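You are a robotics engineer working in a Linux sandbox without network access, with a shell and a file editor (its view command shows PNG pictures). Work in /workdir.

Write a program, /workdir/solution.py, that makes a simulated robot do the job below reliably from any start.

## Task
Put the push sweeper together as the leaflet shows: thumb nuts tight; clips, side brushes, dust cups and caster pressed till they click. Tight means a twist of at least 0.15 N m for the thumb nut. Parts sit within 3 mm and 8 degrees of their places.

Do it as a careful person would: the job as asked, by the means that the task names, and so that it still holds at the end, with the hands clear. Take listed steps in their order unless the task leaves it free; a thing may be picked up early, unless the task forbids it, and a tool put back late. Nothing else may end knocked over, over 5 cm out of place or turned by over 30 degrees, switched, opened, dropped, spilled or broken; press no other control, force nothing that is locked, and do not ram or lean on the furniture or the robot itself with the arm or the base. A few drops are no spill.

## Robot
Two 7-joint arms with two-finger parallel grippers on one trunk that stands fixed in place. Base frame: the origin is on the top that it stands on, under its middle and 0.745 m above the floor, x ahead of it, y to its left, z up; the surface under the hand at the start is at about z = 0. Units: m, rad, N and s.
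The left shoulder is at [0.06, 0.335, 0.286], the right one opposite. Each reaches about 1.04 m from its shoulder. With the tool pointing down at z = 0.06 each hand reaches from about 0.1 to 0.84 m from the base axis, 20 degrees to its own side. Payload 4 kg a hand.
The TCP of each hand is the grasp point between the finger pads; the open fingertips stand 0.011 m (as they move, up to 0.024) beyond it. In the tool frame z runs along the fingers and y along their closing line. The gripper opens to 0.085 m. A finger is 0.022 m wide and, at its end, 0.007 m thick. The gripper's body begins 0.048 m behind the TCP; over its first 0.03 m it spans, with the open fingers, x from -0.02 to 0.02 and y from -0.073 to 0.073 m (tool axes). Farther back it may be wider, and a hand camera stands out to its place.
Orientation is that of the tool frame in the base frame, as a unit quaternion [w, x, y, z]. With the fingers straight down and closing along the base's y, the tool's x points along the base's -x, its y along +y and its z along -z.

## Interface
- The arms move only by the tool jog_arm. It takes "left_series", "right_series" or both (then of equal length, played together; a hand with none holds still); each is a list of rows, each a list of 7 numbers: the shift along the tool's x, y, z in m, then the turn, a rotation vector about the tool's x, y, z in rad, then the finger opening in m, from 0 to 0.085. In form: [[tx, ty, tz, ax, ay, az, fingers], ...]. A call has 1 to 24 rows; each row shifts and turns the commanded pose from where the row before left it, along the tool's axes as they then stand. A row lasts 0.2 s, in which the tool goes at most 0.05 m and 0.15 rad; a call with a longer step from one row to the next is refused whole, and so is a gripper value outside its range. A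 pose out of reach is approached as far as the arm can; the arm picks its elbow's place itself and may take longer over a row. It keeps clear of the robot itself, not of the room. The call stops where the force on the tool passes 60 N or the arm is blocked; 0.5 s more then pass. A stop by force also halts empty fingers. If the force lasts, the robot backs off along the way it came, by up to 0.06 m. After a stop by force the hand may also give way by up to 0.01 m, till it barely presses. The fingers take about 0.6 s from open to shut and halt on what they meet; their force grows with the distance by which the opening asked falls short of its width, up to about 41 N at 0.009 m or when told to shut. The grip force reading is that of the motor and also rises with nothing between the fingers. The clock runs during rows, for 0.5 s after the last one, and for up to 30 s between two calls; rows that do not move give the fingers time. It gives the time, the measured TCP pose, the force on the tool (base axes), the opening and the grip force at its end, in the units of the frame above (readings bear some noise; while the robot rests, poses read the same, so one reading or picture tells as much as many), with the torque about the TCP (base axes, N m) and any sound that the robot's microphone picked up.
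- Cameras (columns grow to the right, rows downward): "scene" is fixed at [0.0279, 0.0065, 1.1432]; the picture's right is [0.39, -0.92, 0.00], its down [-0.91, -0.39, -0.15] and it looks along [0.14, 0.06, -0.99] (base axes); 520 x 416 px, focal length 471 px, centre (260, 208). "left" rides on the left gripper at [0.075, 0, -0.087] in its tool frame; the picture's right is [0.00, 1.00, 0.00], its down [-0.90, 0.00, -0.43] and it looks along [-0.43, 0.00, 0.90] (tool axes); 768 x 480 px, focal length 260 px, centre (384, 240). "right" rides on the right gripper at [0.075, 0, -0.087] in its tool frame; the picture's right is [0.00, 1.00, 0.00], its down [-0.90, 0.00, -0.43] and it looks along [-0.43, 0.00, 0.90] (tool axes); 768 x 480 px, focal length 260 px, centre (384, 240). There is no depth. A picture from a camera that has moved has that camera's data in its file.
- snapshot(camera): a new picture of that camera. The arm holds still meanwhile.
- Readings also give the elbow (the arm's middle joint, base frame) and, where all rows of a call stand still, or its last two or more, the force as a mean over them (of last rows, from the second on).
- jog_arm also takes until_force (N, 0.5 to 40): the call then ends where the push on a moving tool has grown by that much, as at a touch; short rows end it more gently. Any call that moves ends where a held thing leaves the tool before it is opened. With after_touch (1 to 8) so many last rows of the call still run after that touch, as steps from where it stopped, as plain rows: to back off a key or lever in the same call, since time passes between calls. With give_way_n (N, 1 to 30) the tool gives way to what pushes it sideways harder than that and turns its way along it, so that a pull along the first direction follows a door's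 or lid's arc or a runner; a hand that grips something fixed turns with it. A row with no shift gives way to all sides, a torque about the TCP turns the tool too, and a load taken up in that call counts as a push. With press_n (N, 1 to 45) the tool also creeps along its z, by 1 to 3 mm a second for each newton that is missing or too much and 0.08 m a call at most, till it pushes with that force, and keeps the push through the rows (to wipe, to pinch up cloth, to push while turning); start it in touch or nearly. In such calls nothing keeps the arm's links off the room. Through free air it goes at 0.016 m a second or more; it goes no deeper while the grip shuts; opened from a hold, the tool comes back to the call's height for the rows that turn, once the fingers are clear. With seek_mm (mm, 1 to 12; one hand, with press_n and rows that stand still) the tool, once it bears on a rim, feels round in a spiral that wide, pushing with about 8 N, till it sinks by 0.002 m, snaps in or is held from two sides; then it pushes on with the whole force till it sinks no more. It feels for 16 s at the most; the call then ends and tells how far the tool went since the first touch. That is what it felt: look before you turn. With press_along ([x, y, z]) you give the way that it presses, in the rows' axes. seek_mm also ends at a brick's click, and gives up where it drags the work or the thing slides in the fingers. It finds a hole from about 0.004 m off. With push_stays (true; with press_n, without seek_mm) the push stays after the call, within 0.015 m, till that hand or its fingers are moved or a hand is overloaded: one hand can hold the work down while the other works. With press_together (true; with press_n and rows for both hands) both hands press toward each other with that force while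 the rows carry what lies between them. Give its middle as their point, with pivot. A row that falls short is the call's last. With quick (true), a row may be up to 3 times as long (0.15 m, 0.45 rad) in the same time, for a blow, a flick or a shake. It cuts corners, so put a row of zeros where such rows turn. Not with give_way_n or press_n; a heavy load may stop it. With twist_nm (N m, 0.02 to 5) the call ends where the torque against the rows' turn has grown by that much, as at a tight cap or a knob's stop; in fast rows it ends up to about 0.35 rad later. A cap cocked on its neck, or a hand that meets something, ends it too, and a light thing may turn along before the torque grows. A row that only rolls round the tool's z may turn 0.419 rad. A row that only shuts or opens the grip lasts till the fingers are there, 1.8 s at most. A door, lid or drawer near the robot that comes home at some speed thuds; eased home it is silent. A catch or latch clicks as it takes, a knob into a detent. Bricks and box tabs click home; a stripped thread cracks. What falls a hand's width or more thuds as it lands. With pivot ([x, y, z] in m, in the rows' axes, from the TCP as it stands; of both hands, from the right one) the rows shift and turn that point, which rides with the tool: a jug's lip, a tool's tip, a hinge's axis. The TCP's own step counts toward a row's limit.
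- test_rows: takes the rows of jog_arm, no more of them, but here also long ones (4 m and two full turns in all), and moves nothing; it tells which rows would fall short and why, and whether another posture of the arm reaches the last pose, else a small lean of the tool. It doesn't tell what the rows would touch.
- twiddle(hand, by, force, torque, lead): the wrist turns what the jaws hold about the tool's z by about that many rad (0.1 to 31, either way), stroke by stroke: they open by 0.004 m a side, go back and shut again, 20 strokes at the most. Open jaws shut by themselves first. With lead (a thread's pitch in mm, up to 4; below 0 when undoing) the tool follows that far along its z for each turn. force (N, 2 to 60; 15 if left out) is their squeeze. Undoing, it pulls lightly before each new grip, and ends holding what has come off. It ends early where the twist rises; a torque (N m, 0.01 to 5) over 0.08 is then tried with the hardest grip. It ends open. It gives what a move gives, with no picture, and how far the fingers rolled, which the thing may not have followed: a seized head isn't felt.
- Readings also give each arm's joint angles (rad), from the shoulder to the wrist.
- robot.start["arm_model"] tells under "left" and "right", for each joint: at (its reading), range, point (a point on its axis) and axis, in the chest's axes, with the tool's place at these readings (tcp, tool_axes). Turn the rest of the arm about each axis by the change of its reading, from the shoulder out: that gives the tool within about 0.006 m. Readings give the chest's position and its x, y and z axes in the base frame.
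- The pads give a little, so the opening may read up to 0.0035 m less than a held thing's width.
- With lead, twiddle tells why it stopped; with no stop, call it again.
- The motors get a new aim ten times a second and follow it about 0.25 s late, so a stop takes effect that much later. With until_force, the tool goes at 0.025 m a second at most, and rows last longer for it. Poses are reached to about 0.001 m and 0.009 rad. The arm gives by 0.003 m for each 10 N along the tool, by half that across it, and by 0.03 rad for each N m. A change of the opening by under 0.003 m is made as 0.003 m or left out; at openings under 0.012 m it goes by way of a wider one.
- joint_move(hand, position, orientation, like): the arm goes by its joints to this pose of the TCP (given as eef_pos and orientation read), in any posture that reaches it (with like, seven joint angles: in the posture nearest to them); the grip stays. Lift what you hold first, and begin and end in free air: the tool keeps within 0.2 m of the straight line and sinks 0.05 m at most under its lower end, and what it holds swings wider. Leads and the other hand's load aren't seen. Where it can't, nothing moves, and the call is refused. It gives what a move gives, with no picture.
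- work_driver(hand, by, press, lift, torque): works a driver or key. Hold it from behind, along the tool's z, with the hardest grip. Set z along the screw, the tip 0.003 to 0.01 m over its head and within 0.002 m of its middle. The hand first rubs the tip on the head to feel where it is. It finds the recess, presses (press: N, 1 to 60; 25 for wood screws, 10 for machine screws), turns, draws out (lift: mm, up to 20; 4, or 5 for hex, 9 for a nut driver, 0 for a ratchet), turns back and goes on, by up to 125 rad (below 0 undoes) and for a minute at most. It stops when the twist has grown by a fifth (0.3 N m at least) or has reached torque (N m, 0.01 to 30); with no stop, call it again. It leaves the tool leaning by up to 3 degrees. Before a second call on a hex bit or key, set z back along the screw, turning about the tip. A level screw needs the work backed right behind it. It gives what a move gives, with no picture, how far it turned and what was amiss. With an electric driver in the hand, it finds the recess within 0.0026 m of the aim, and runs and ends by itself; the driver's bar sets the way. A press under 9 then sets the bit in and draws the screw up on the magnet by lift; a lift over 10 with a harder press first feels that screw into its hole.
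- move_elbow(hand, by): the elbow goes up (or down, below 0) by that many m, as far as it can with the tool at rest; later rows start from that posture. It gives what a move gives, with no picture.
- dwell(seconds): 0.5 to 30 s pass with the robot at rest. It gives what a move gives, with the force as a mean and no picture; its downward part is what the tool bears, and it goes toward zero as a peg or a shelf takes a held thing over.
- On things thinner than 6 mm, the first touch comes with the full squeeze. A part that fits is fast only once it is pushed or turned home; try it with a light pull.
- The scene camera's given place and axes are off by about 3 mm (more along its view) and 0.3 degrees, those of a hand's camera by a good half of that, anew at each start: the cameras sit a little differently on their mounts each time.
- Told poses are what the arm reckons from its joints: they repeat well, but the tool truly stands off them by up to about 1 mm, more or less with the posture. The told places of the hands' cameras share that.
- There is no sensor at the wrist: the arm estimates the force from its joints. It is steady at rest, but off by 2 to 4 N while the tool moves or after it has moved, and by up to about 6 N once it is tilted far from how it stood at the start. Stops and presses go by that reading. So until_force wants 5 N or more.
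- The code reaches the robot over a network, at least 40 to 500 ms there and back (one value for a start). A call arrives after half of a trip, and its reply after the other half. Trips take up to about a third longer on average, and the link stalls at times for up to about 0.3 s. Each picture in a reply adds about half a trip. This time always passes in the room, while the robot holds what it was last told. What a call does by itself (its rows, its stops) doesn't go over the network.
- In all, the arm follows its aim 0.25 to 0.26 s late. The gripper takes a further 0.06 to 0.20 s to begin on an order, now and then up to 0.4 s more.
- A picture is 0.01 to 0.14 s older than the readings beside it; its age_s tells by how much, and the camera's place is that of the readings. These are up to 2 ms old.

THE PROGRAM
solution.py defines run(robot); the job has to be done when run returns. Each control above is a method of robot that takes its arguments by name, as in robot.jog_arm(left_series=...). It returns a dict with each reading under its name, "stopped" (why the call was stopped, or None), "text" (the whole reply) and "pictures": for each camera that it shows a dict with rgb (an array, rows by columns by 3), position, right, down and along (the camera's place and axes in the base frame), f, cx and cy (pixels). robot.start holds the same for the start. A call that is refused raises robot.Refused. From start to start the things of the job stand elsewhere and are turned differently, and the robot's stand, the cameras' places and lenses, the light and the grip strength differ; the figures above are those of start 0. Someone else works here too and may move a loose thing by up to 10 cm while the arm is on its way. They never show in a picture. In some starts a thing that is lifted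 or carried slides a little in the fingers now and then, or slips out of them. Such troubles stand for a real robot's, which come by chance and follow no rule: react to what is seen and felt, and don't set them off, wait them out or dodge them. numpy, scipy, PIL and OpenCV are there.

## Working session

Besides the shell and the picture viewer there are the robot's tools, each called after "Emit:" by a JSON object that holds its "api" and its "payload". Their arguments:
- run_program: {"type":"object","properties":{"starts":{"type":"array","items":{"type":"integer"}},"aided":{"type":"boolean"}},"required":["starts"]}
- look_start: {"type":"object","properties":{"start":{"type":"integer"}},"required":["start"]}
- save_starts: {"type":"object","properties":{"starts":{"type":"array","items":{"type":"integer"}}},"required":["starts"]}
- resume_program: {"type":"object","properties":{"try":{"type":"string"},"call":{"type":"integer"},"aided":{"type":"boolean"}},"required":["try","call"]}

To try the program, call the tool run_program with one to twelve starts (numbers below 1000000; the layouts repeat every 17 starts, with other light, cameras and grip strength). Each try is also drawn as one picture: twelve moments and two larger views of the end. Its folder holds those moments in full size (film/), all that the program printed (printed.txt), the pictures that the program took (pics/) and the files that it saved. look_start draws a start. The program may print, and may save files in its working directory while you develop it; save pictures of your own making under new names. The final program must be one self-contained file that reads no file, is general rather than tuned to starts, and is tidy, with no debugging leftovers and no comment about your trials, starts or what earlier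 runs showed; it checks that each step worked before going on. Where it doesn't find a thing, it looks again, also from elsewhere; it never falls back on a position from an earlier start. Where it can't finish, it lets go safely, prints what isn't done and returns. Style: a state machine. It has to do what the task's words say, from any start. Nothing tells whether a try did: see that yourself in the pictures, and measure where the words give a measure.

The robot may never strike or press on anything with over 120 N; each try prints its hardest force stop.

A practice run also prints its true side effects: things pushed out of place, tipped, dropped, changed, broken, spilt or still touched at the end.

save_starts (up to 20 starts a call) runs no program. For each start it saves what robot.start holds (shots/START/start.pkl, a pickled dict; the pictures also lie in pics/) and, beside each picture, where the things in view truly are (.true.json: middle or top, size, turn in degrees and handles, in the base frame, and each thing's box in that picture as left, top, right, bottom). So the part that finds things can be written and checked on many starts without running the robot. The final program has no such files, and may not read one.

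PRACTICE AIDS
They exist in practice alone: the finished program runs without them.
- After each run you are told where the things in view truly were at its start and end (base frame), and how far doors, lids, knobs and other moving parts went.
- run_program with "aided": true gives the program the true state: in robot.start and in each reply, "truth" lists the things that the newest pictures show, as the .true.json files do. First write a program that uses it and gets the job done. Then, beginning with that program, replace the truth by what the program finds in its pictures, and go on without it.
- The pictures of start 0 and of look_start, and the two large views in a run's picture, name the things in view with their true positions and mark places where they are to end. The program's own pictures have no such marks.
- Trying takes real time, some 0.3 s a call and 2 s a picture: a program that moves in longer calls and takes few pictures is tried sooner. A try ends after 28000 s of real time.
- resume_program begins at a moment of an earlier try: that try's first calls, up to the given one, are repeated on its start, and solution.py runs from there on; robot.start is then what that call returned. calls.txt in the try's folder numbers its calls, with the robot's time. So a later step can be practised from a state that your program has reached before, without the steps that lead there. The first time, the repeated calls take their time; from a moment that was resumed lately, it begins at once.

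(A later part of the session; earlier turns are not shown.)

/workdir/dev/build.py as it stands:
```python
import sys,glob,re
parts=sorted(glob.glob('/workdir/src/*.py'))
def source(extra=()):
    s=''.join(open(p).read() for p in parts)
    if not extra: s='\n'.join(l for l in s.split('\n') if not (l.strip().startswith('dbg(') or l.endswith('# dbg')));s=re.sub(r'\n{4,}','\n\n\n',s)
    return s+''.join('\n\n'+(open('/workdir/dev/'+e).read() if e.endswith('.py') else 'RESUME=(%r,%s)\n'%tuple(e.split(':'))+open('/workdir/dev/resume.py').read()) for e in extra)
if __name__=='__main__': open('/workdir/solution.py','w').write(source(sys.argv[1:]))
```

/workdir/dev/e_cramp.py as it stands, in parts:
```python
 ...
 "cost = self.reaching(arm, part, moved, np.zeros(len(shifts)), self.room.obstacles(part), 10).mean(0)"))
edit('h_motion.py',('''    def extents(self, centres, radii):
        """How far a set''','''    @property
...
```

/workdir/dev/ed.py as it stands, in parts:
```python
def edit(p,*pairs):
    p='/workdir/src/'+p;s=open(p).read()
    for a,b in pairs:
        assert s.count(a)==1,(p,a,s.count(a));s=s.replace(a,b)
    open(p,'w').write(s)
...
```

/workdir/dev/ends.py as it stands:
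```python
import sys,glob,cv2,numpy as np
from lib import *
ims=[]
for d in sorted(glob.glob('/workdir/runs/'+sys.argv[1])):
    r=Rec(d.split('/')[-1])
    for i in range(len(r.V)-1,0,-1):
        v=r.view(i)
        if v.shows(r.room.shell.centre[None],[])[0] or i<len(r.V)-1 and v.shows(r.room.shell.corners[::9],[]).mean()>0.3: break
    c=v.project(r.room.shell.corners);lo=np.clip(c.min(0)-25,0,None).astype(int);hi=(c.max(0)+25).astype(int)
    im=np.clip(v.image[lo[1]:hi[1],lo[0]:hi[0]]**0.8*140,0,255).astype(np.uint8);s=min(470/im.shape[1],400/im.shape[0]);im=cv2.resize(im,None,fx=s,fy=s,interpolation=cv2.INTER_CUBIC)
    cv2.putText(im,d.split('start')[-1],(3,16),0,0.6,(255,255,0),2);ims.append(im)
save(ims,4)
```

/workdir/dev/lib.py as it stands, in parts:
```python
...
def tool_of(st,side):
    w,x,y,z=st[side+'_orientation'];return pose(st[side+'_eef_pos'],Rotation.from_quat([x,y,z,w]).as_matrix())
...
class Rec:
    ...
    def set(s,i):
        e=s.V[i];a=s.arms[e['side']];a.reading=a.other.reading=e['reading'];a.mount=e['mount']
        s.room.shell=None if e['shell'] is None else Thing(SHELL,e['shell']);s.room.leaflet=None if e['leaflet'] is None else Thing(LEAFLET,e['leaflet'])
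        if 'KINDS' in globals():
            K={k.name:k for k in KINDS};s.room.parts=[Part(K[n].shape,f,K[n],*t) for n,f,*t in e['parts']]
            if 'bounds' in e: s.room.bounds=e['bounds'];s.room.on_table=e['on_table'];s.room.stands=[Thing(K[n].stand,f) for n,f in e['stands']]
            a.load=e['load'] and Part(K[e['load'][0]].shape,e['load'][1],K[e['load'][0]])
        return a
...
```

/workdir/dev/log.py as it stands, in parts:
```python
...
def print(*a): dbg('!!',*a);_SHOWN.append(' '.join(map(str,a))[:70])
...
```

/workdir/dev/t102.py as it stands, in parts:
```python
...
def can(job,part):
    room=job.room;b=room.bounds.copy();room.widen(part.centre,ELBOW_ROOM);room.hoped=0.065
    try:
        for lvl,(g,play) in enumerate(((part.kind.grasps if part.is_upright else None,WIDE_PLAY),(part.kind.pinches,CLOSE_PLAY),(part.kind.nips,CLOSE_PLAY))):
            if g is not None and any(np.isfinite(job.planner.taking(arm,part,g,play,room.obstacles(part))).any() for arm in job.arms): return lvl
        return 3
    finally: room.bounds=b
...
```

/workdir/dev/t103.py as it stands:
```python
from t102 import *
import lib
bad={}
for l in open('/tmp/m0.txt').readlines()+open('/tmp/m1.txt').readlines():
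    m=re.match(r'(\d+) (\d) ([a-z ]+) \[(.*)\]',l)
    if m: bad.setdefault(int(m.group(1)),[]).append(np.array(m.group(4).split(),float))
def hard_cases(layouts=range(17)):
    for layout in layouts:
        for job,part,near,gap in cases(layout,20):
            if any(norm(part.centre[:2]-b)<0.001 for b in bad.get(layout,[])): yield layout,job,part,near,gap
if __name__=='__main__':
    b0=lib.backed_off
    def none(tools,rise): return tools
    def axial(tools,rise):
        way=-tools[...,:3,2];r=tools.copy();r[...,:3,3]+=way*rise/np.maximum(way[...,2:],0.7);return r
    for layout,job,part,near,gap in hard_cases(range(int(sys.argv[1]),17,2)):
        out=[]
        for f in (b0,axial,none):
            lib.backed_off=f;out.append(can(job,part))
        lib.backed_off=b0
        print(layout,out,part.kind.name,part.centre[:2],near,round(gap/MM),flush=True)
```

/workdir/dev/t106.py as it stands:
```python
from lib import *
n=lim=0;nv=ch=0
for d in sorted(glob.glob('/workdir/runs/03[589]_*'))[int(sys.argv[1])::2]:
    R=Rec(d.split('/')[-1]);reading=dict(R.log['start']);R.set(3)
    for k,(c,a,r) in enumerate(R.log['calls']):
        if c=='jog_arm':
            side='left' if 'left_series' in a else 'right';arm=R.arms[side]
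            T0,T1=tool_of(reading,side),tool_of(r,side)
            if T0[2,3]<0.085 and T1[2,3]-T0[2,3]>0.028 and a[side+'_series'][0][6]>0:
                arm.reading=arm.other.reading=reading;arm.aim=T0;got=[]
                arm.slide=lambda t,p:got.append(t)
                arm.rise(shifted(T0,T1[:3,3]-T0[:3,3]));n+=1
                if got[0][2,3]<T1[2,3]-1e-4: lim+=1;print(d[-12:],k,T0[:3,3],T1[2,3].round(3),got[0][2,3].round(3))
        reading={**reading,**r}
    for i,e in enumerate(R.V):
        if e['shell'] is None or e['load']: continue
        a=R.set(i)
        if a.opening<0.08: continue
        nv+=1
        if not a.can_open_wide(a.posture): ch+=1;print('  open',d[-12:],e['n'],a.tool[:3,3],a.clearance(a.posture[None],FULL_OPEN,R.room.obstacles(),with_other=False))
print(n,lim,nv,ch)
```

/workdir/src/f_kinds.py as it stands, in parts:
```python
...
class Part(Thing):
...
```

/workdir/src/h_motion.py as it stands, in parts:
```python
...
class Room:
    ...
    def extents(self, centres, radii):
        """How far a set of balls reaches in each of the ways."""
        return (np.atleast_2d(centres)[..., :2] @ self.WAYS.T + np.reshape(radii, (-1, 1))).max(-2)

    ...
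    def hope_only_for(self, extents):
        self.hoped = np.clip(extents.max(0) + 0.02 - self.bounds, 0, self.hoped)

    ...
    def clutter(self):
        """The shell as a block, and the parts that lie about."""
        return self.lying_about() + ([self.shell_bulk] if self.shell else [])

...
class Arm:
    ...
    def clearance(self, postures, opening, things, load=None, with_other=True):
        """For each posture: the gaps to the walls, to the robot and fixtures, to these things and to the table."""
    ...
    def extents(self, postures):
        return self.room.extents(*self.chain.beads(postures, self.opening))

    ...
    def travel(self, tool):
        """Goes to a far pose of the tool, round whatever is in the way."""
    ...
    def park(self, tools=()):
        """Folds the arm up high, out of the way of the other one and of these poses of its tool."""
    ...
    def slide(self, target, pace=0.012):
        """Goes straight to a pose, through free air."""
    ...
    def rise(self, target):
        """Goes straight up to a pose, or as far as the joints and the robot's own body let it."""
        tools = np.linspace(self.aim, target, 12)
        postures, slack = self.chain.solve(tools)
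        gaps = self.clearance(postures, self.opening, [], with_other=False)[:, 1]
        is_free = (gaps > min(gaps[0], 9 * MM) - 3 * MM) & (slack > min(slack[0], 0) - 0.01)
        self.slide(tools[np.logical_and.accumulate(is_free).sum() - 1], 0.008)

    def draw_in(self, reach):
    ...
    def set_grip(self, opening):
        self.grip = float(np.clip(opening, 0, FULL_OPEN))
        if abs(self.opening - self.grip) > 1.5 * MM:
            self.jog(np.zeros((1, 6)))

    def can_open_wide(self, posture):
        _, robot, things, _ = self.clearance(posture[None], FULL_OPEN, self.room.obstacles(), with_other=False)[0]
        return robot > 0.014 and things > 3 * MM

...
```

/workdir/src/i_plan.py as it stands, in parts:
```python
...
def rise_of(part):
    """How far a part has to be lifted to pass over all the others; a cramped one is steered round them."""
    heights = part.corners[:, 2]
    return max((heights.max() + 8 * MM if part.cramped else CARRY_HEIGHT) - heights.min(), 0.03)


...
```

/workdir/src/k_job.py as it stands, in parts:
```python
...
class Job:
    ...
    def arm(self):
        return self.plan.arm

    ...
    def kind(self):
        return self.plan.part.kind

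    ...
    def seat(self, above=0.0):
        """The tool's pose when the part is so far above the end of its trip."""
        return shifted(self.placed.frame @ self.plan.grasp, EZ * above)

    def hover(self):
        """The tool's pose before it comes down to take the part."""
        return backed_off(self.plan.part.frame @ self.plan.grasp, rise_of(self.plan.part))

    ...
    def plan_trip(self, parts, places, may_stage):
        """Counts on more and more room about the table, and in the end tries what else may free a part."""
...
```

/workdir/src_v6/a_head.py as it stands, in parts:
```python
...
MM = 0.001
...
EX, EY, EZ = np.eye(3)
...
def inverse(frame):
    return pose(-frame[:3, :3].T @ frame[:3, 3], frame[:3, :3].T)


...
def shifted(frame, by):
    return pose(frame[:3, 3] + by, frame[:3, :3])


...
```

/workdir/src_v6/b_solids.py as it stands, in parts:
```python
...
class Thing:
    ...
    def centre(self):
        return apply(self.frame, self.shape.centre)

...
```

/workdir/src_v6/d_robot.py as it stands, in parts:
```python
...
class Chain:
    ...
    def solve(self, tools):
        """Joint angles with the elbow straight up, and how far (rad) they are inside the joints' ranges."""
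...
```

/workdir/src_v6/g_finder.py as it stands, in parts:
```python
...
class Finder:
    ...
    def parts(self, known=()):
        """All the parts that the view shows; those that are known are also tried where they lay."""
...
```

```bash
cd /workdir/dev; grep -B12 -A3 '^\[39[89]\]' ../runs/03*_start59579/log.txt | cut -c1-150 | tail -n 22; cat > t107.py <<'EOF'
from lib import *
for d,k in (('03*_start59579',398),('039_start635233',343)):
    R=Rec(d);reading=dict(R.log['start']);R.set(3)
    for c,a,r in R.log['calls'][:k]: reading.update(r)
    c,a,r=R.log['calls'][k];side='left' if 'left_series' in a else 'right';arm=R.arms[side]
    T0,T1=tool_of(reading,side),tool_of(r,side);arm.reading=arm.other.reading=reading
    tools=np.linspace(T0,shifted(T0,(T1[:3,3]-T0[:3,3])*1.5),18);p,s=arm.chain.solve(tools)
    print(tools[:,2,3],'\n',arm.clearance(p,arm.opening,[],with_other=False)[:,1]/MM,'\n',s,T0,arm.opening)
EOF
python t107.py
```

```text
[378]   close 0.71 [-0.01  0.07 -0.08] [ 0.  0. -0.]
[387]   width 42.5 missed [-0.36  0.23 -0.4 ] [ 0.2  0.1 -0.1] [ 1.1 -0.1  0.3]
[388] ALIGN 858.8
[391]   load 0.48 0.61 [ 0.1  0.1 -2. ] 3.4 42.0 
[391]   settled 0.61 [ 0.   0.1 -1.8] [-0.1  3.2  0. ]
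[391]   seat [-0.1   0.39 -0.25] [-0.1 -0.2  0. ]
[393]   load 0.47 0.54 [ 0.   0.1 -1.9] 4.0 42.0 
[393]   settled 0.53 [-0.1  0.4 -1.1] [-0.1  2.6  0.2]
[393]   seat [0.11 0.37 0.24] [ 0.   0.1 -0.1]
[393] INSERT 867.3
[397]   insert 0 gap 0.7 [ 1.3 -0.6] [1.6 1.2 3.2]
[397] RELEASE 872.3
[399] CHECK 876.0
[400]   placed roller 1 [0.71 0.71] [0.25 0.5  0.38] [ 0.4 -0.   0. ]
[400]   colour 81 0.99
[400] RECORD 876.0
[0.048 0.052 0.057 0.061 0.066 0.07  0.074 0.079 0.083 0.088 0.092 0.097 0.101 0.106 0.11  0.115 0.119 0.124] 
 [21.619 19.164 16.774 14.451 12.196 10.013  7.901  5.863  3.901  2.013  0.266  5.868 11.443 16.985 15.847 13.49  14.379 18.643] 
 [0.1   0.102 0.104 0.107 0.11  0.113 0.116 0.12  0.123 0.127 0.132 0.136 0.141 0.146 0.151 0.156 0.162 0.168] [[ 0.001  0.938  0.345  0.22 ]
 [ 1.     0.006 -0.019 -0.072]
 [-0.02   0.345 -0.938  0.048]
 [ 0.     0.     0.     1.   ]] 0.0473
[0.047 0.052 0.056 0.061 0.066 0.07  0.075 0.079 0.084 0.088 0.093 0.097 0.102 0.106 0.111 0.116 0.12  0.125] 
 [20.733 18.285 15.902 13.585 11.337  9.16   7.056  5.026  3.072  1.195  4.369 10.296 16.197 16.749 14.276 16.099 20.692 25.237] 
 [0.083 0.085 0.087 0.089 0.092 0.094 0.097 0.101 0.104 0.108 0.112 0.117 0.121 0.126 0.131 0.137 0.142 0.148] [[-0.     0.938  0.345  0.218]
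 [ 1.    -0.     0.003 -0.07 ]
 [ 0.003  0.345 -0.938  0.047]
 [ 0.     0.     0.     1.   ]] 0.0462
```

```bash
cd /workdir/dev; python - <<'EOF'
from ed import *
edit('h_motion.py',('''        is_free = (gaps > min(gaps[0], 9 * MM) - 3 * MM) & (slack > min(slack[0], 0) - 0.01)
        self.slide(tools[np.logical_and.accumulate(is_free).sum() - 1], 0.008)
''','''        is_reached = np.logical_and.accumulate((gaps > min(gaps[0], 0) - 3 * MM) & (slack > min(slack[0], 0) - 0.01))
        self.slide(tools[is_reached & (gaps >= min(gaps[0], 5 * MM))][-1], 0.008)
'''))
EOF
(python t106.py 0 > /tmp/a0.txt 2>&1 &) ; python t106.py 1 > /tmp/a1.txt 2>&1; sleep 5;  tail -n 20 /tmp/a0.txt; tail -n 20 /tmp/a1.txt
cat > t108.py <<'EOF'
from t103 import *
lib.dbg=t53.dbg=lambda *a:None
for layout,job,part,near,gap in hard_cases(range(int(sys.argv[1]),17,2)):
    if can(job,part)<3: continue
    room=job.room;b=room.bounds.copy();ot=room.on_table;part.studied=True;t=time.time();st=dict(job.robot.r.st);rd=job.arms[0].reading
    plan=job.plan_trip([part],room.open_places[part.kind][:1],True);out='none'
    if plan:
        job.plan=plan;arm=job.arm;out=f'{"cramped" if part.cramped else "usual"} {"drag" if not plan.width else "place" if plan.place is not None else "stage"} hoped {np.max(room.hoped):.3f}'
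        try:
            take=part.frame@plan.grasp;hover=job.hover()
            room.hope_only_for(arm.extents(arm.chain.solve(np.array([take,hover,job.seat()]))[0]))
            arm.other.park([hover,job.seat(0.05)])
            if not arm.can_open_wide(arm.chain.solve(hover[None])[0][0]) or not plan.width: arm.set_grip(plan.width+2*plan.play)
            def worst(load=None): return np.min([arm.clearance(np.linspace(a,b,40),arm.opening,room.clutter(),load).min(0) for a,b in zip(arm.trail,arm.trail[1:])],0)/MM
            arm.travel(hover);out+=f' in {worst().round()}'
            if plan.width:
                arm.set_grip(plan.width);arm.slide(take);room.parts.remove(part);arm.load=Part(part.shape,inverse(plan.grasp),part.kind,cramped=part.cramped)
                try:
                    arm.slide(shifted(arm.aim,EZ*rise_of(arm.carried)));arm.travel(job.seat(rise_of(job.placed)));out+=f' out {worst(arm.load).round()}'
                finally: room.parts.append(part);arm.load=None
        except Setback as e: out+=f' !! {e}'
    print(layout,part.kind.name,part.centre[:2],near,out,round(time.time()-t),flush=True)
    room.bounds=b;room.on_table=ot;room.hoped=0.0;part.cramped=False;job.robot.r.st=st
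    for a in job.arms: a.reading=rd;a.aim=a.tool;a.grip=a.opening;a.parked=False;a.trail=[]
EOF
(timeout 500 python t108.py 0 > /tmp/a0.txt 2>&1 &) ; timeout 500 python t108.py 1 > /tmp/a1.txt 2>&1; sleep 5;  cat /tmp/a0.txt /tmp/a1.txt
```

```text
370 0 1446 0
  open _start751695 1244 [ 0.179 -0.076  0.132] [[0.083 0.01  0.063 0.119]]
  open _start635233 1146 [0.153 0.234 0.287] [[ 0.127 -0.022  0.222  0.272]]
405 0 1499 2
0 large gear [ 0.074 -0.034] pole cramped stage hoped 0.015 in [38. 25. 18. 61.] out [108.  -0.  18.  46.] 61
0 thumb nut [0.175 0.283] comb cramped stage hoped 0.015 in [-15.  25.  13.  49.] out [75. 24.  6. 30.] 23
0 small gear [0.084 0.001] pole cramped stage hoped 0.015 in [38. 10. 15. 41.] out [75. 10. 15. 30.] 60
2 large gear [ 0.082 -0.023] pole none 307
1 caster [ 0.092 -0.016] thumb nut cramped stage hoped 0.000 in [31. 18. 12. 33.] out [66. 18. 16. 31.] 22
1 thumb nut [0.069 0.031] pole cramped stage hoped 0.015 in [ 0.  9. 17. 37.] out [110.   6.  16.  30.] 26
1 thumb nut [ 0.072 -0.032] pole cramped stage hoped 0.015 in [31. 17. 28. 46.] out [60. 12. 17. 30.] 23
3 clip [0.141 0.278] dust cup cramped stage hoped 0.015 in [-1. 16. 15. 36.] out [89. 15.  9. 30.] 6
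3 dust cup [0.106 0.22 ] column cramped stage hoped 0.000 in [11. 14. 33. 67.] out [80. 16. 24. 42.] 5
3 dust cup [0.1   0.233] column usual stage hoped 0.000 in [-1. 13. 48. 82.] out [70.  4. 19. 69.] 3
5 middle gear [0.114 0.373] column none 106
5 dust cup [ 0.002 -0.228] column usual stage hoped 0.000 in [17. 12. 38. 66.] out [49.  9. 34. 68.] 13
5 dust cup [ 0.008 -0.231] column usual stage hoped 0.000 in [17. 15. 21. 63.] out [62.  9. 28. 68.] 12
5 dust cup [ 0.049 -0.17 ] pole usual drag hoped 0.000 in [ 17.  26.  64. 108.] 6
5 dust cup [ 0.02  -0.162] pole usual drag hoped 0.000 in [17. 18. 17. 75.] 6
5 dust cup [ 0.018 -0.186] pole cramped stage hoped 0.015 in [17. 13. 10. 44.] out [77. 14. 23. 42.] 7
7 middle gear [ 0.044 -0.057] pole cramped stage hoped 0.015 in [144.   9.  21.  41.] out [144.   7.  27.  30.] 47
```

```bash
cd /workdir; pkill -f t108.py; python dev/build.py log.py 039_start292315:94; sed -n 1,400p runs/039_start292315/log.txt | grep -n '^\[9[0-9]\]' | cut -c1-170
```

```text
61:[94]   located small gear 0.66 [0.074 0.001 0.01 ] up [-0.001  0.004  1.   ] 
62:[94] CHOOSE 263.1
63:[94] !! CHOOSE: no grasp on the small gear can be reached
64:[94] RECOVER 263.1
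65:[94] CHOOSE 263.1
```

Emit:
{"api": "resume_program", "payload": {"try": "039_start292315", "call": 94}}

```text
start 292315: the program ran to its end; ended at 2366 s after 1346 calls; force stops 0; side effects: none; picture: runs/040_start292315/film.png
truly, at the start (base frame, m): sweeper shell middle [0.304, 0.04, 0.023], turned -90.0 degrees; small gear middle [0.125, 0.071, 0.01], turned -119.0 degrees; middle gear middle [0.416, 0.458, 0.01], turned -157.0 degrees; large gear middle [0.341, 0.417, 0.019], turned -75.0 degrees; sweeper wheel middle [0.453, -0.277, 0.033], turned -88.0 degrees; small gear middle [0.233, -0.191, 0.01], turned -22.0 degrees; middle gear middle [0.286, -0.309, 0.01], turned 62.0 degrees; large gear middle [0.146, -0.079, 0.019], turned 55.0 degrees; sweeper wheel middle [0.454, -0.33, 0.033], turned -88.0 degrees; brush roller middle [0.45, -0.171, 0.033], turned -88.0 degrees; lint comb middle [0.196, 0.271, 0.019], turned -149.0 degrees; gear cover middle [0.452, 0.047, 0.013], turned -96.0 degrees; axle clip middle [0.156, 0.366, 0.008], turned 148.0 degrees; dust cup middle [0.454, 0.384, 0.017], turned -166.0 degrees; thumb nut middle [0.21, 0.35, 0.008], turned 87.0 degrees; side brush middle [0.22, 0.547, 0.009], turned 124.0 degrees
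truly, at the end (base frame, m): sweeper shell middle [0.295, 0.037, 0.023], turned -92.0 degrees; small gear middle [0.298, -0.053, 0.021], turned 58.0 degrees; middle gear middle [0.327, 0.112, 0.021], turned 23.0 degrees; sweeper wheel middle [0.272, -0.074, 0.031], turned -93.0 degrees; small gear middle [0.305, 0.127, 0.021], turned -31.0 degrees; middle gear middle [0.321, -0.04, 0.021], turned 94.0 degrees; large gear middle [0.353, -0.052, 0.03], turned -37.0 degrees; sweeper wheel middle [0.281, 0.151, 0.031], turned -93.0 degrees; brush roller middle [0.276, 0.037, 0.031], turned -92.0 degrees; lint comb middle [0.311, 0.036, 0.023], turned 88.0 degrees; gear cover middle [0.356, 0.035, 0.034], turned 88.0 degrees; axle clip middle [0.273, -0.046, 0.037], turned -92.0 degrees; dust cup middle [0.224, -0.024, 0.021], turned -92.0 degrees; thumb nut middle [0.355, 0.008, 0.045], turned 103.0 degrees; side brush middle [0.365, 0.129, 0.047], turned -33.0 degrees; axle clip middle [0.28, 0.122, 0.037], turned 88.0 degrees
2 msgs: GRASP: the clip has slipped out | the sweeper is put together cpu 162
```

```bash
cd /workdir; head -n 50 runs/040_start292315/log.txt | cut -c1-170; cp -r src src_v7; cd dev; python ends.py '039_*'
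```

```text
[94] CHOOSE 263.1
[94] SEARCH 263.1
[103]   located small gear 0.66 [0.075 0.002 0.01 ] up [0.002 0.002 1.   ] 
[103] CHOOSE 287.4
[103] PLAN small gear right 4.51 staged [0.075 0.002 0.01 ] w 14.0 lean 30 30
[103] APPROACH 287.4
[109]   notice ['side br0.79', 'caster0.45^']
[109]   seen 0 True [0. 0. 0.] [0. 0. 0.]
[109] GRASP 329.6
[111]   close 0.65 [-0.24  0.05  0.02] [0. 0. 2.]
[120]   width 13.2 missed [-0.81  0.15  0.38] [ 0.  -0.2 -0. ] [0.2 0.4 2.6]
[121] SET_ASIDE 343.2
[125]   load 0.65 0.6 [-0.9  0.   0. ] 0.8 13.2 
[125]   notice ['clip0.89', 'middle 0.85', 'roller0.82', 'large g0.79', 'side br0.70', 'dust cu0.80', 'thumb n0.96', 'wheel0.46']
[134]   notice ['clip0.89', 'middle 0.85', 'roller0.81', 'large g0.80', 'side br0.62', 'dust cu0.83', 'thumb n0.95', 'small g0.82', 'wheel0.43']
[134] CHOOSE 374.6
[134] PLAN small gear right 0.41 [ 0.006 -0.09   0.011] [ 0.38  -0.132  0.01 ] w 14.0 lean 0 0
[134] APPROACH 374.6
[137]   notice ['clip0.88', 'roller0.56', 'dust cu0.88', 'small g0.71']
[137]   seen 0.71 True [-0.18 -0.47 -0.  ] [-0.   0.  -0.3]
[137] GRASP 391.4
[139]   close 0.74 [-0.    0.36  0.02] [ 0.  -0.   0.2]
[148]   width 13.7 missed [ 0.2  -0.12 -0.41] [ 0.2 -0.1  0.1] [-0.6 -0.7  1.1]
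[149] ALIGN 407.5
[151]   load 0.74 0.75 [0.  0.1 0.5] 0.2 13.7 
[151]   seat [-0.69  0.79  0.12] [0.1 0.1 0. ]
[153]   load 0.72 0.73 [0.  0.1 0.5] 0.4 13.7 
[153]   seat [ 0.3  -0.08 -0.09] [ 0. -0.  0.]
[153] INSERT 413.5
[159]   insert 0 gap 0.4 [0.1 0.1] [ 0.4 -0.6 -0.4]
[159] RELEASE 420.2
[162] CHECK 424.7
[163]   placed small gear 1 [0.76 0.76] [ 0.02 -0.01  0.09] [-0.2  0.4  2. ]
[163]   colour 66 0.91
[163] RECORD 424.7
[163] CHOOSE 424.7
[163] PLAN middle gear left 0.45 [0.028 0.076 0.011] [0.417 0.458 0.01 ] w 14.0 lean 0 0
[163] APPROACH 424.7
[167]   missed small gear [0.41  0.43  0.011] 0.05
[167]   notice ['large g0.79', 'middle 0.74', 'dust cu0.71', 'thumb n0.77', 'caster0.62^']
[167]   seen 0.74 True [-0.01  0.36  0.  ] [-0.  -0.  -0.2]
[167] GRASP 441.6
[169]   close 0.7 [-0.24  0.01  0.07] [0.  0.  0.3]
[178]   width 13.7 missed [-0.16 -0.17 -0.46] [ 0.   0.1 -0.2] [ 1.3 -0.3  0.9]
[179] ALIGN 457.8
[181]   load 0.73 0.73 [0.  0.1 0.6] 0.2 13.7 
[181]   seat [ 0.14 -0.36 -0.24] [ 0.1  0.1 -0.1]
[183]   load 0.69 0.69 [ 0.  -0.   0.4] 0.0 13.7 
[183]   seat [ 0.15 -0.17 -0.04] [-0.   0.1 -0. ]
[183] INSERT 466.4
```

View /workdir/v/a.png

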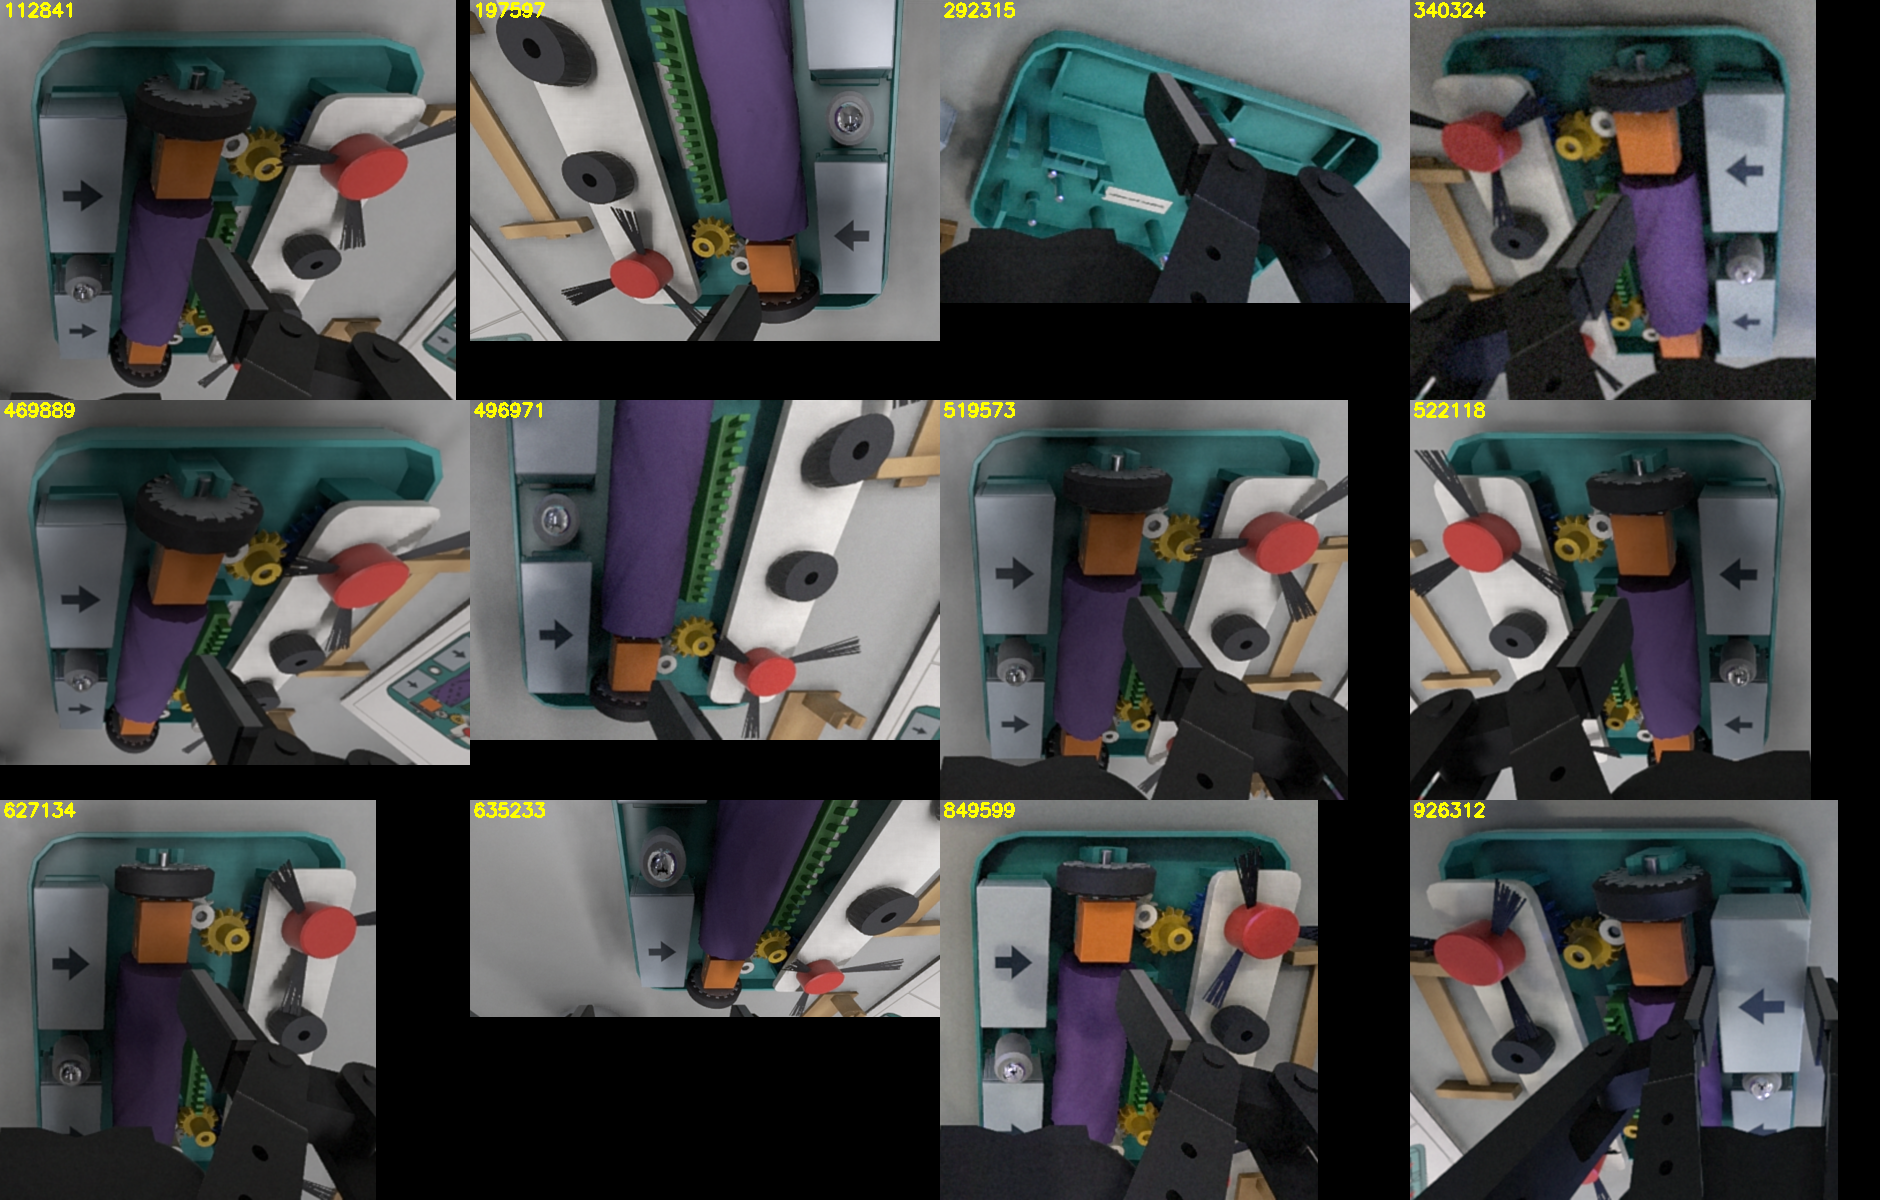

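View /workdir/runs/040_start292315/film.png

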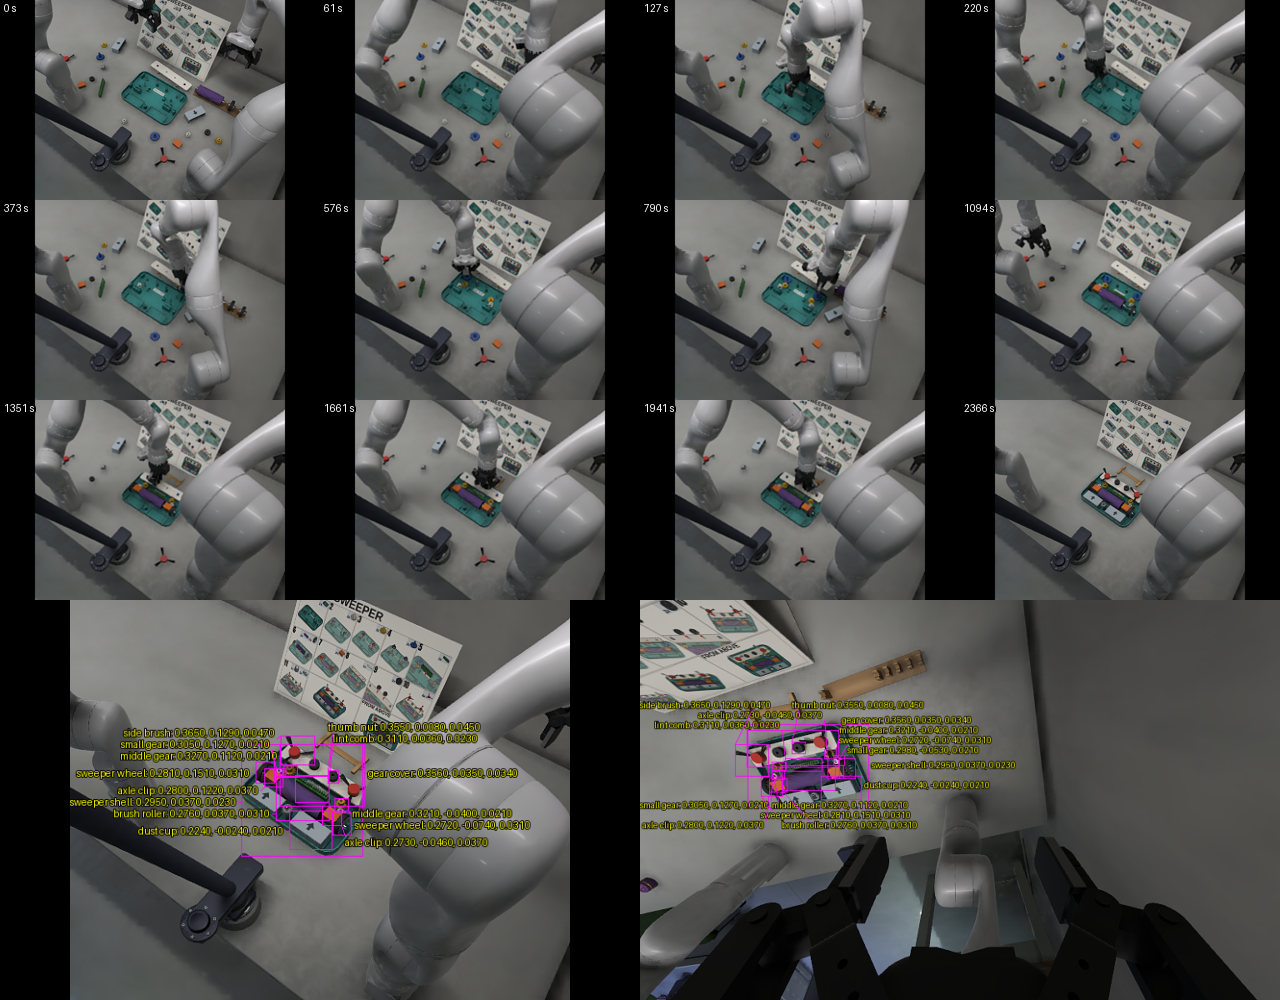

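```bash
cd /workdir; python dev/build.py log.py; python - <<'EOF'
import random,glob,collections
used={int(d.split('start')[1]) for d in glob.glob('/workdir/runs/*start*')}
c=collections.Counter(int(d.split('start')[1])%17 for d in glob.glob('/workdir/runs/03[589]*start*'))
print(sorted(c.items()))
L=sorted(range(17),key=lambda l:(c[l],random.random()))[:12]
print([17*random.randrange(100,58000)+l for l in L])
EOF
```

```text
[(0, 2), (1, 2), (2, 2), (3, 2), (4, 2), (5, 1), (6, 2), (7, 3), (8, 1), (9, 3), (10, 3), (11, 3), (12, 2), (13, 1), (14, 3), (15, 2), (16, 2)]
[898897, 620632, 811044, 946713, 528720, 553638, 962198, 752489, 82282, 180510, 458547, 968536]
```

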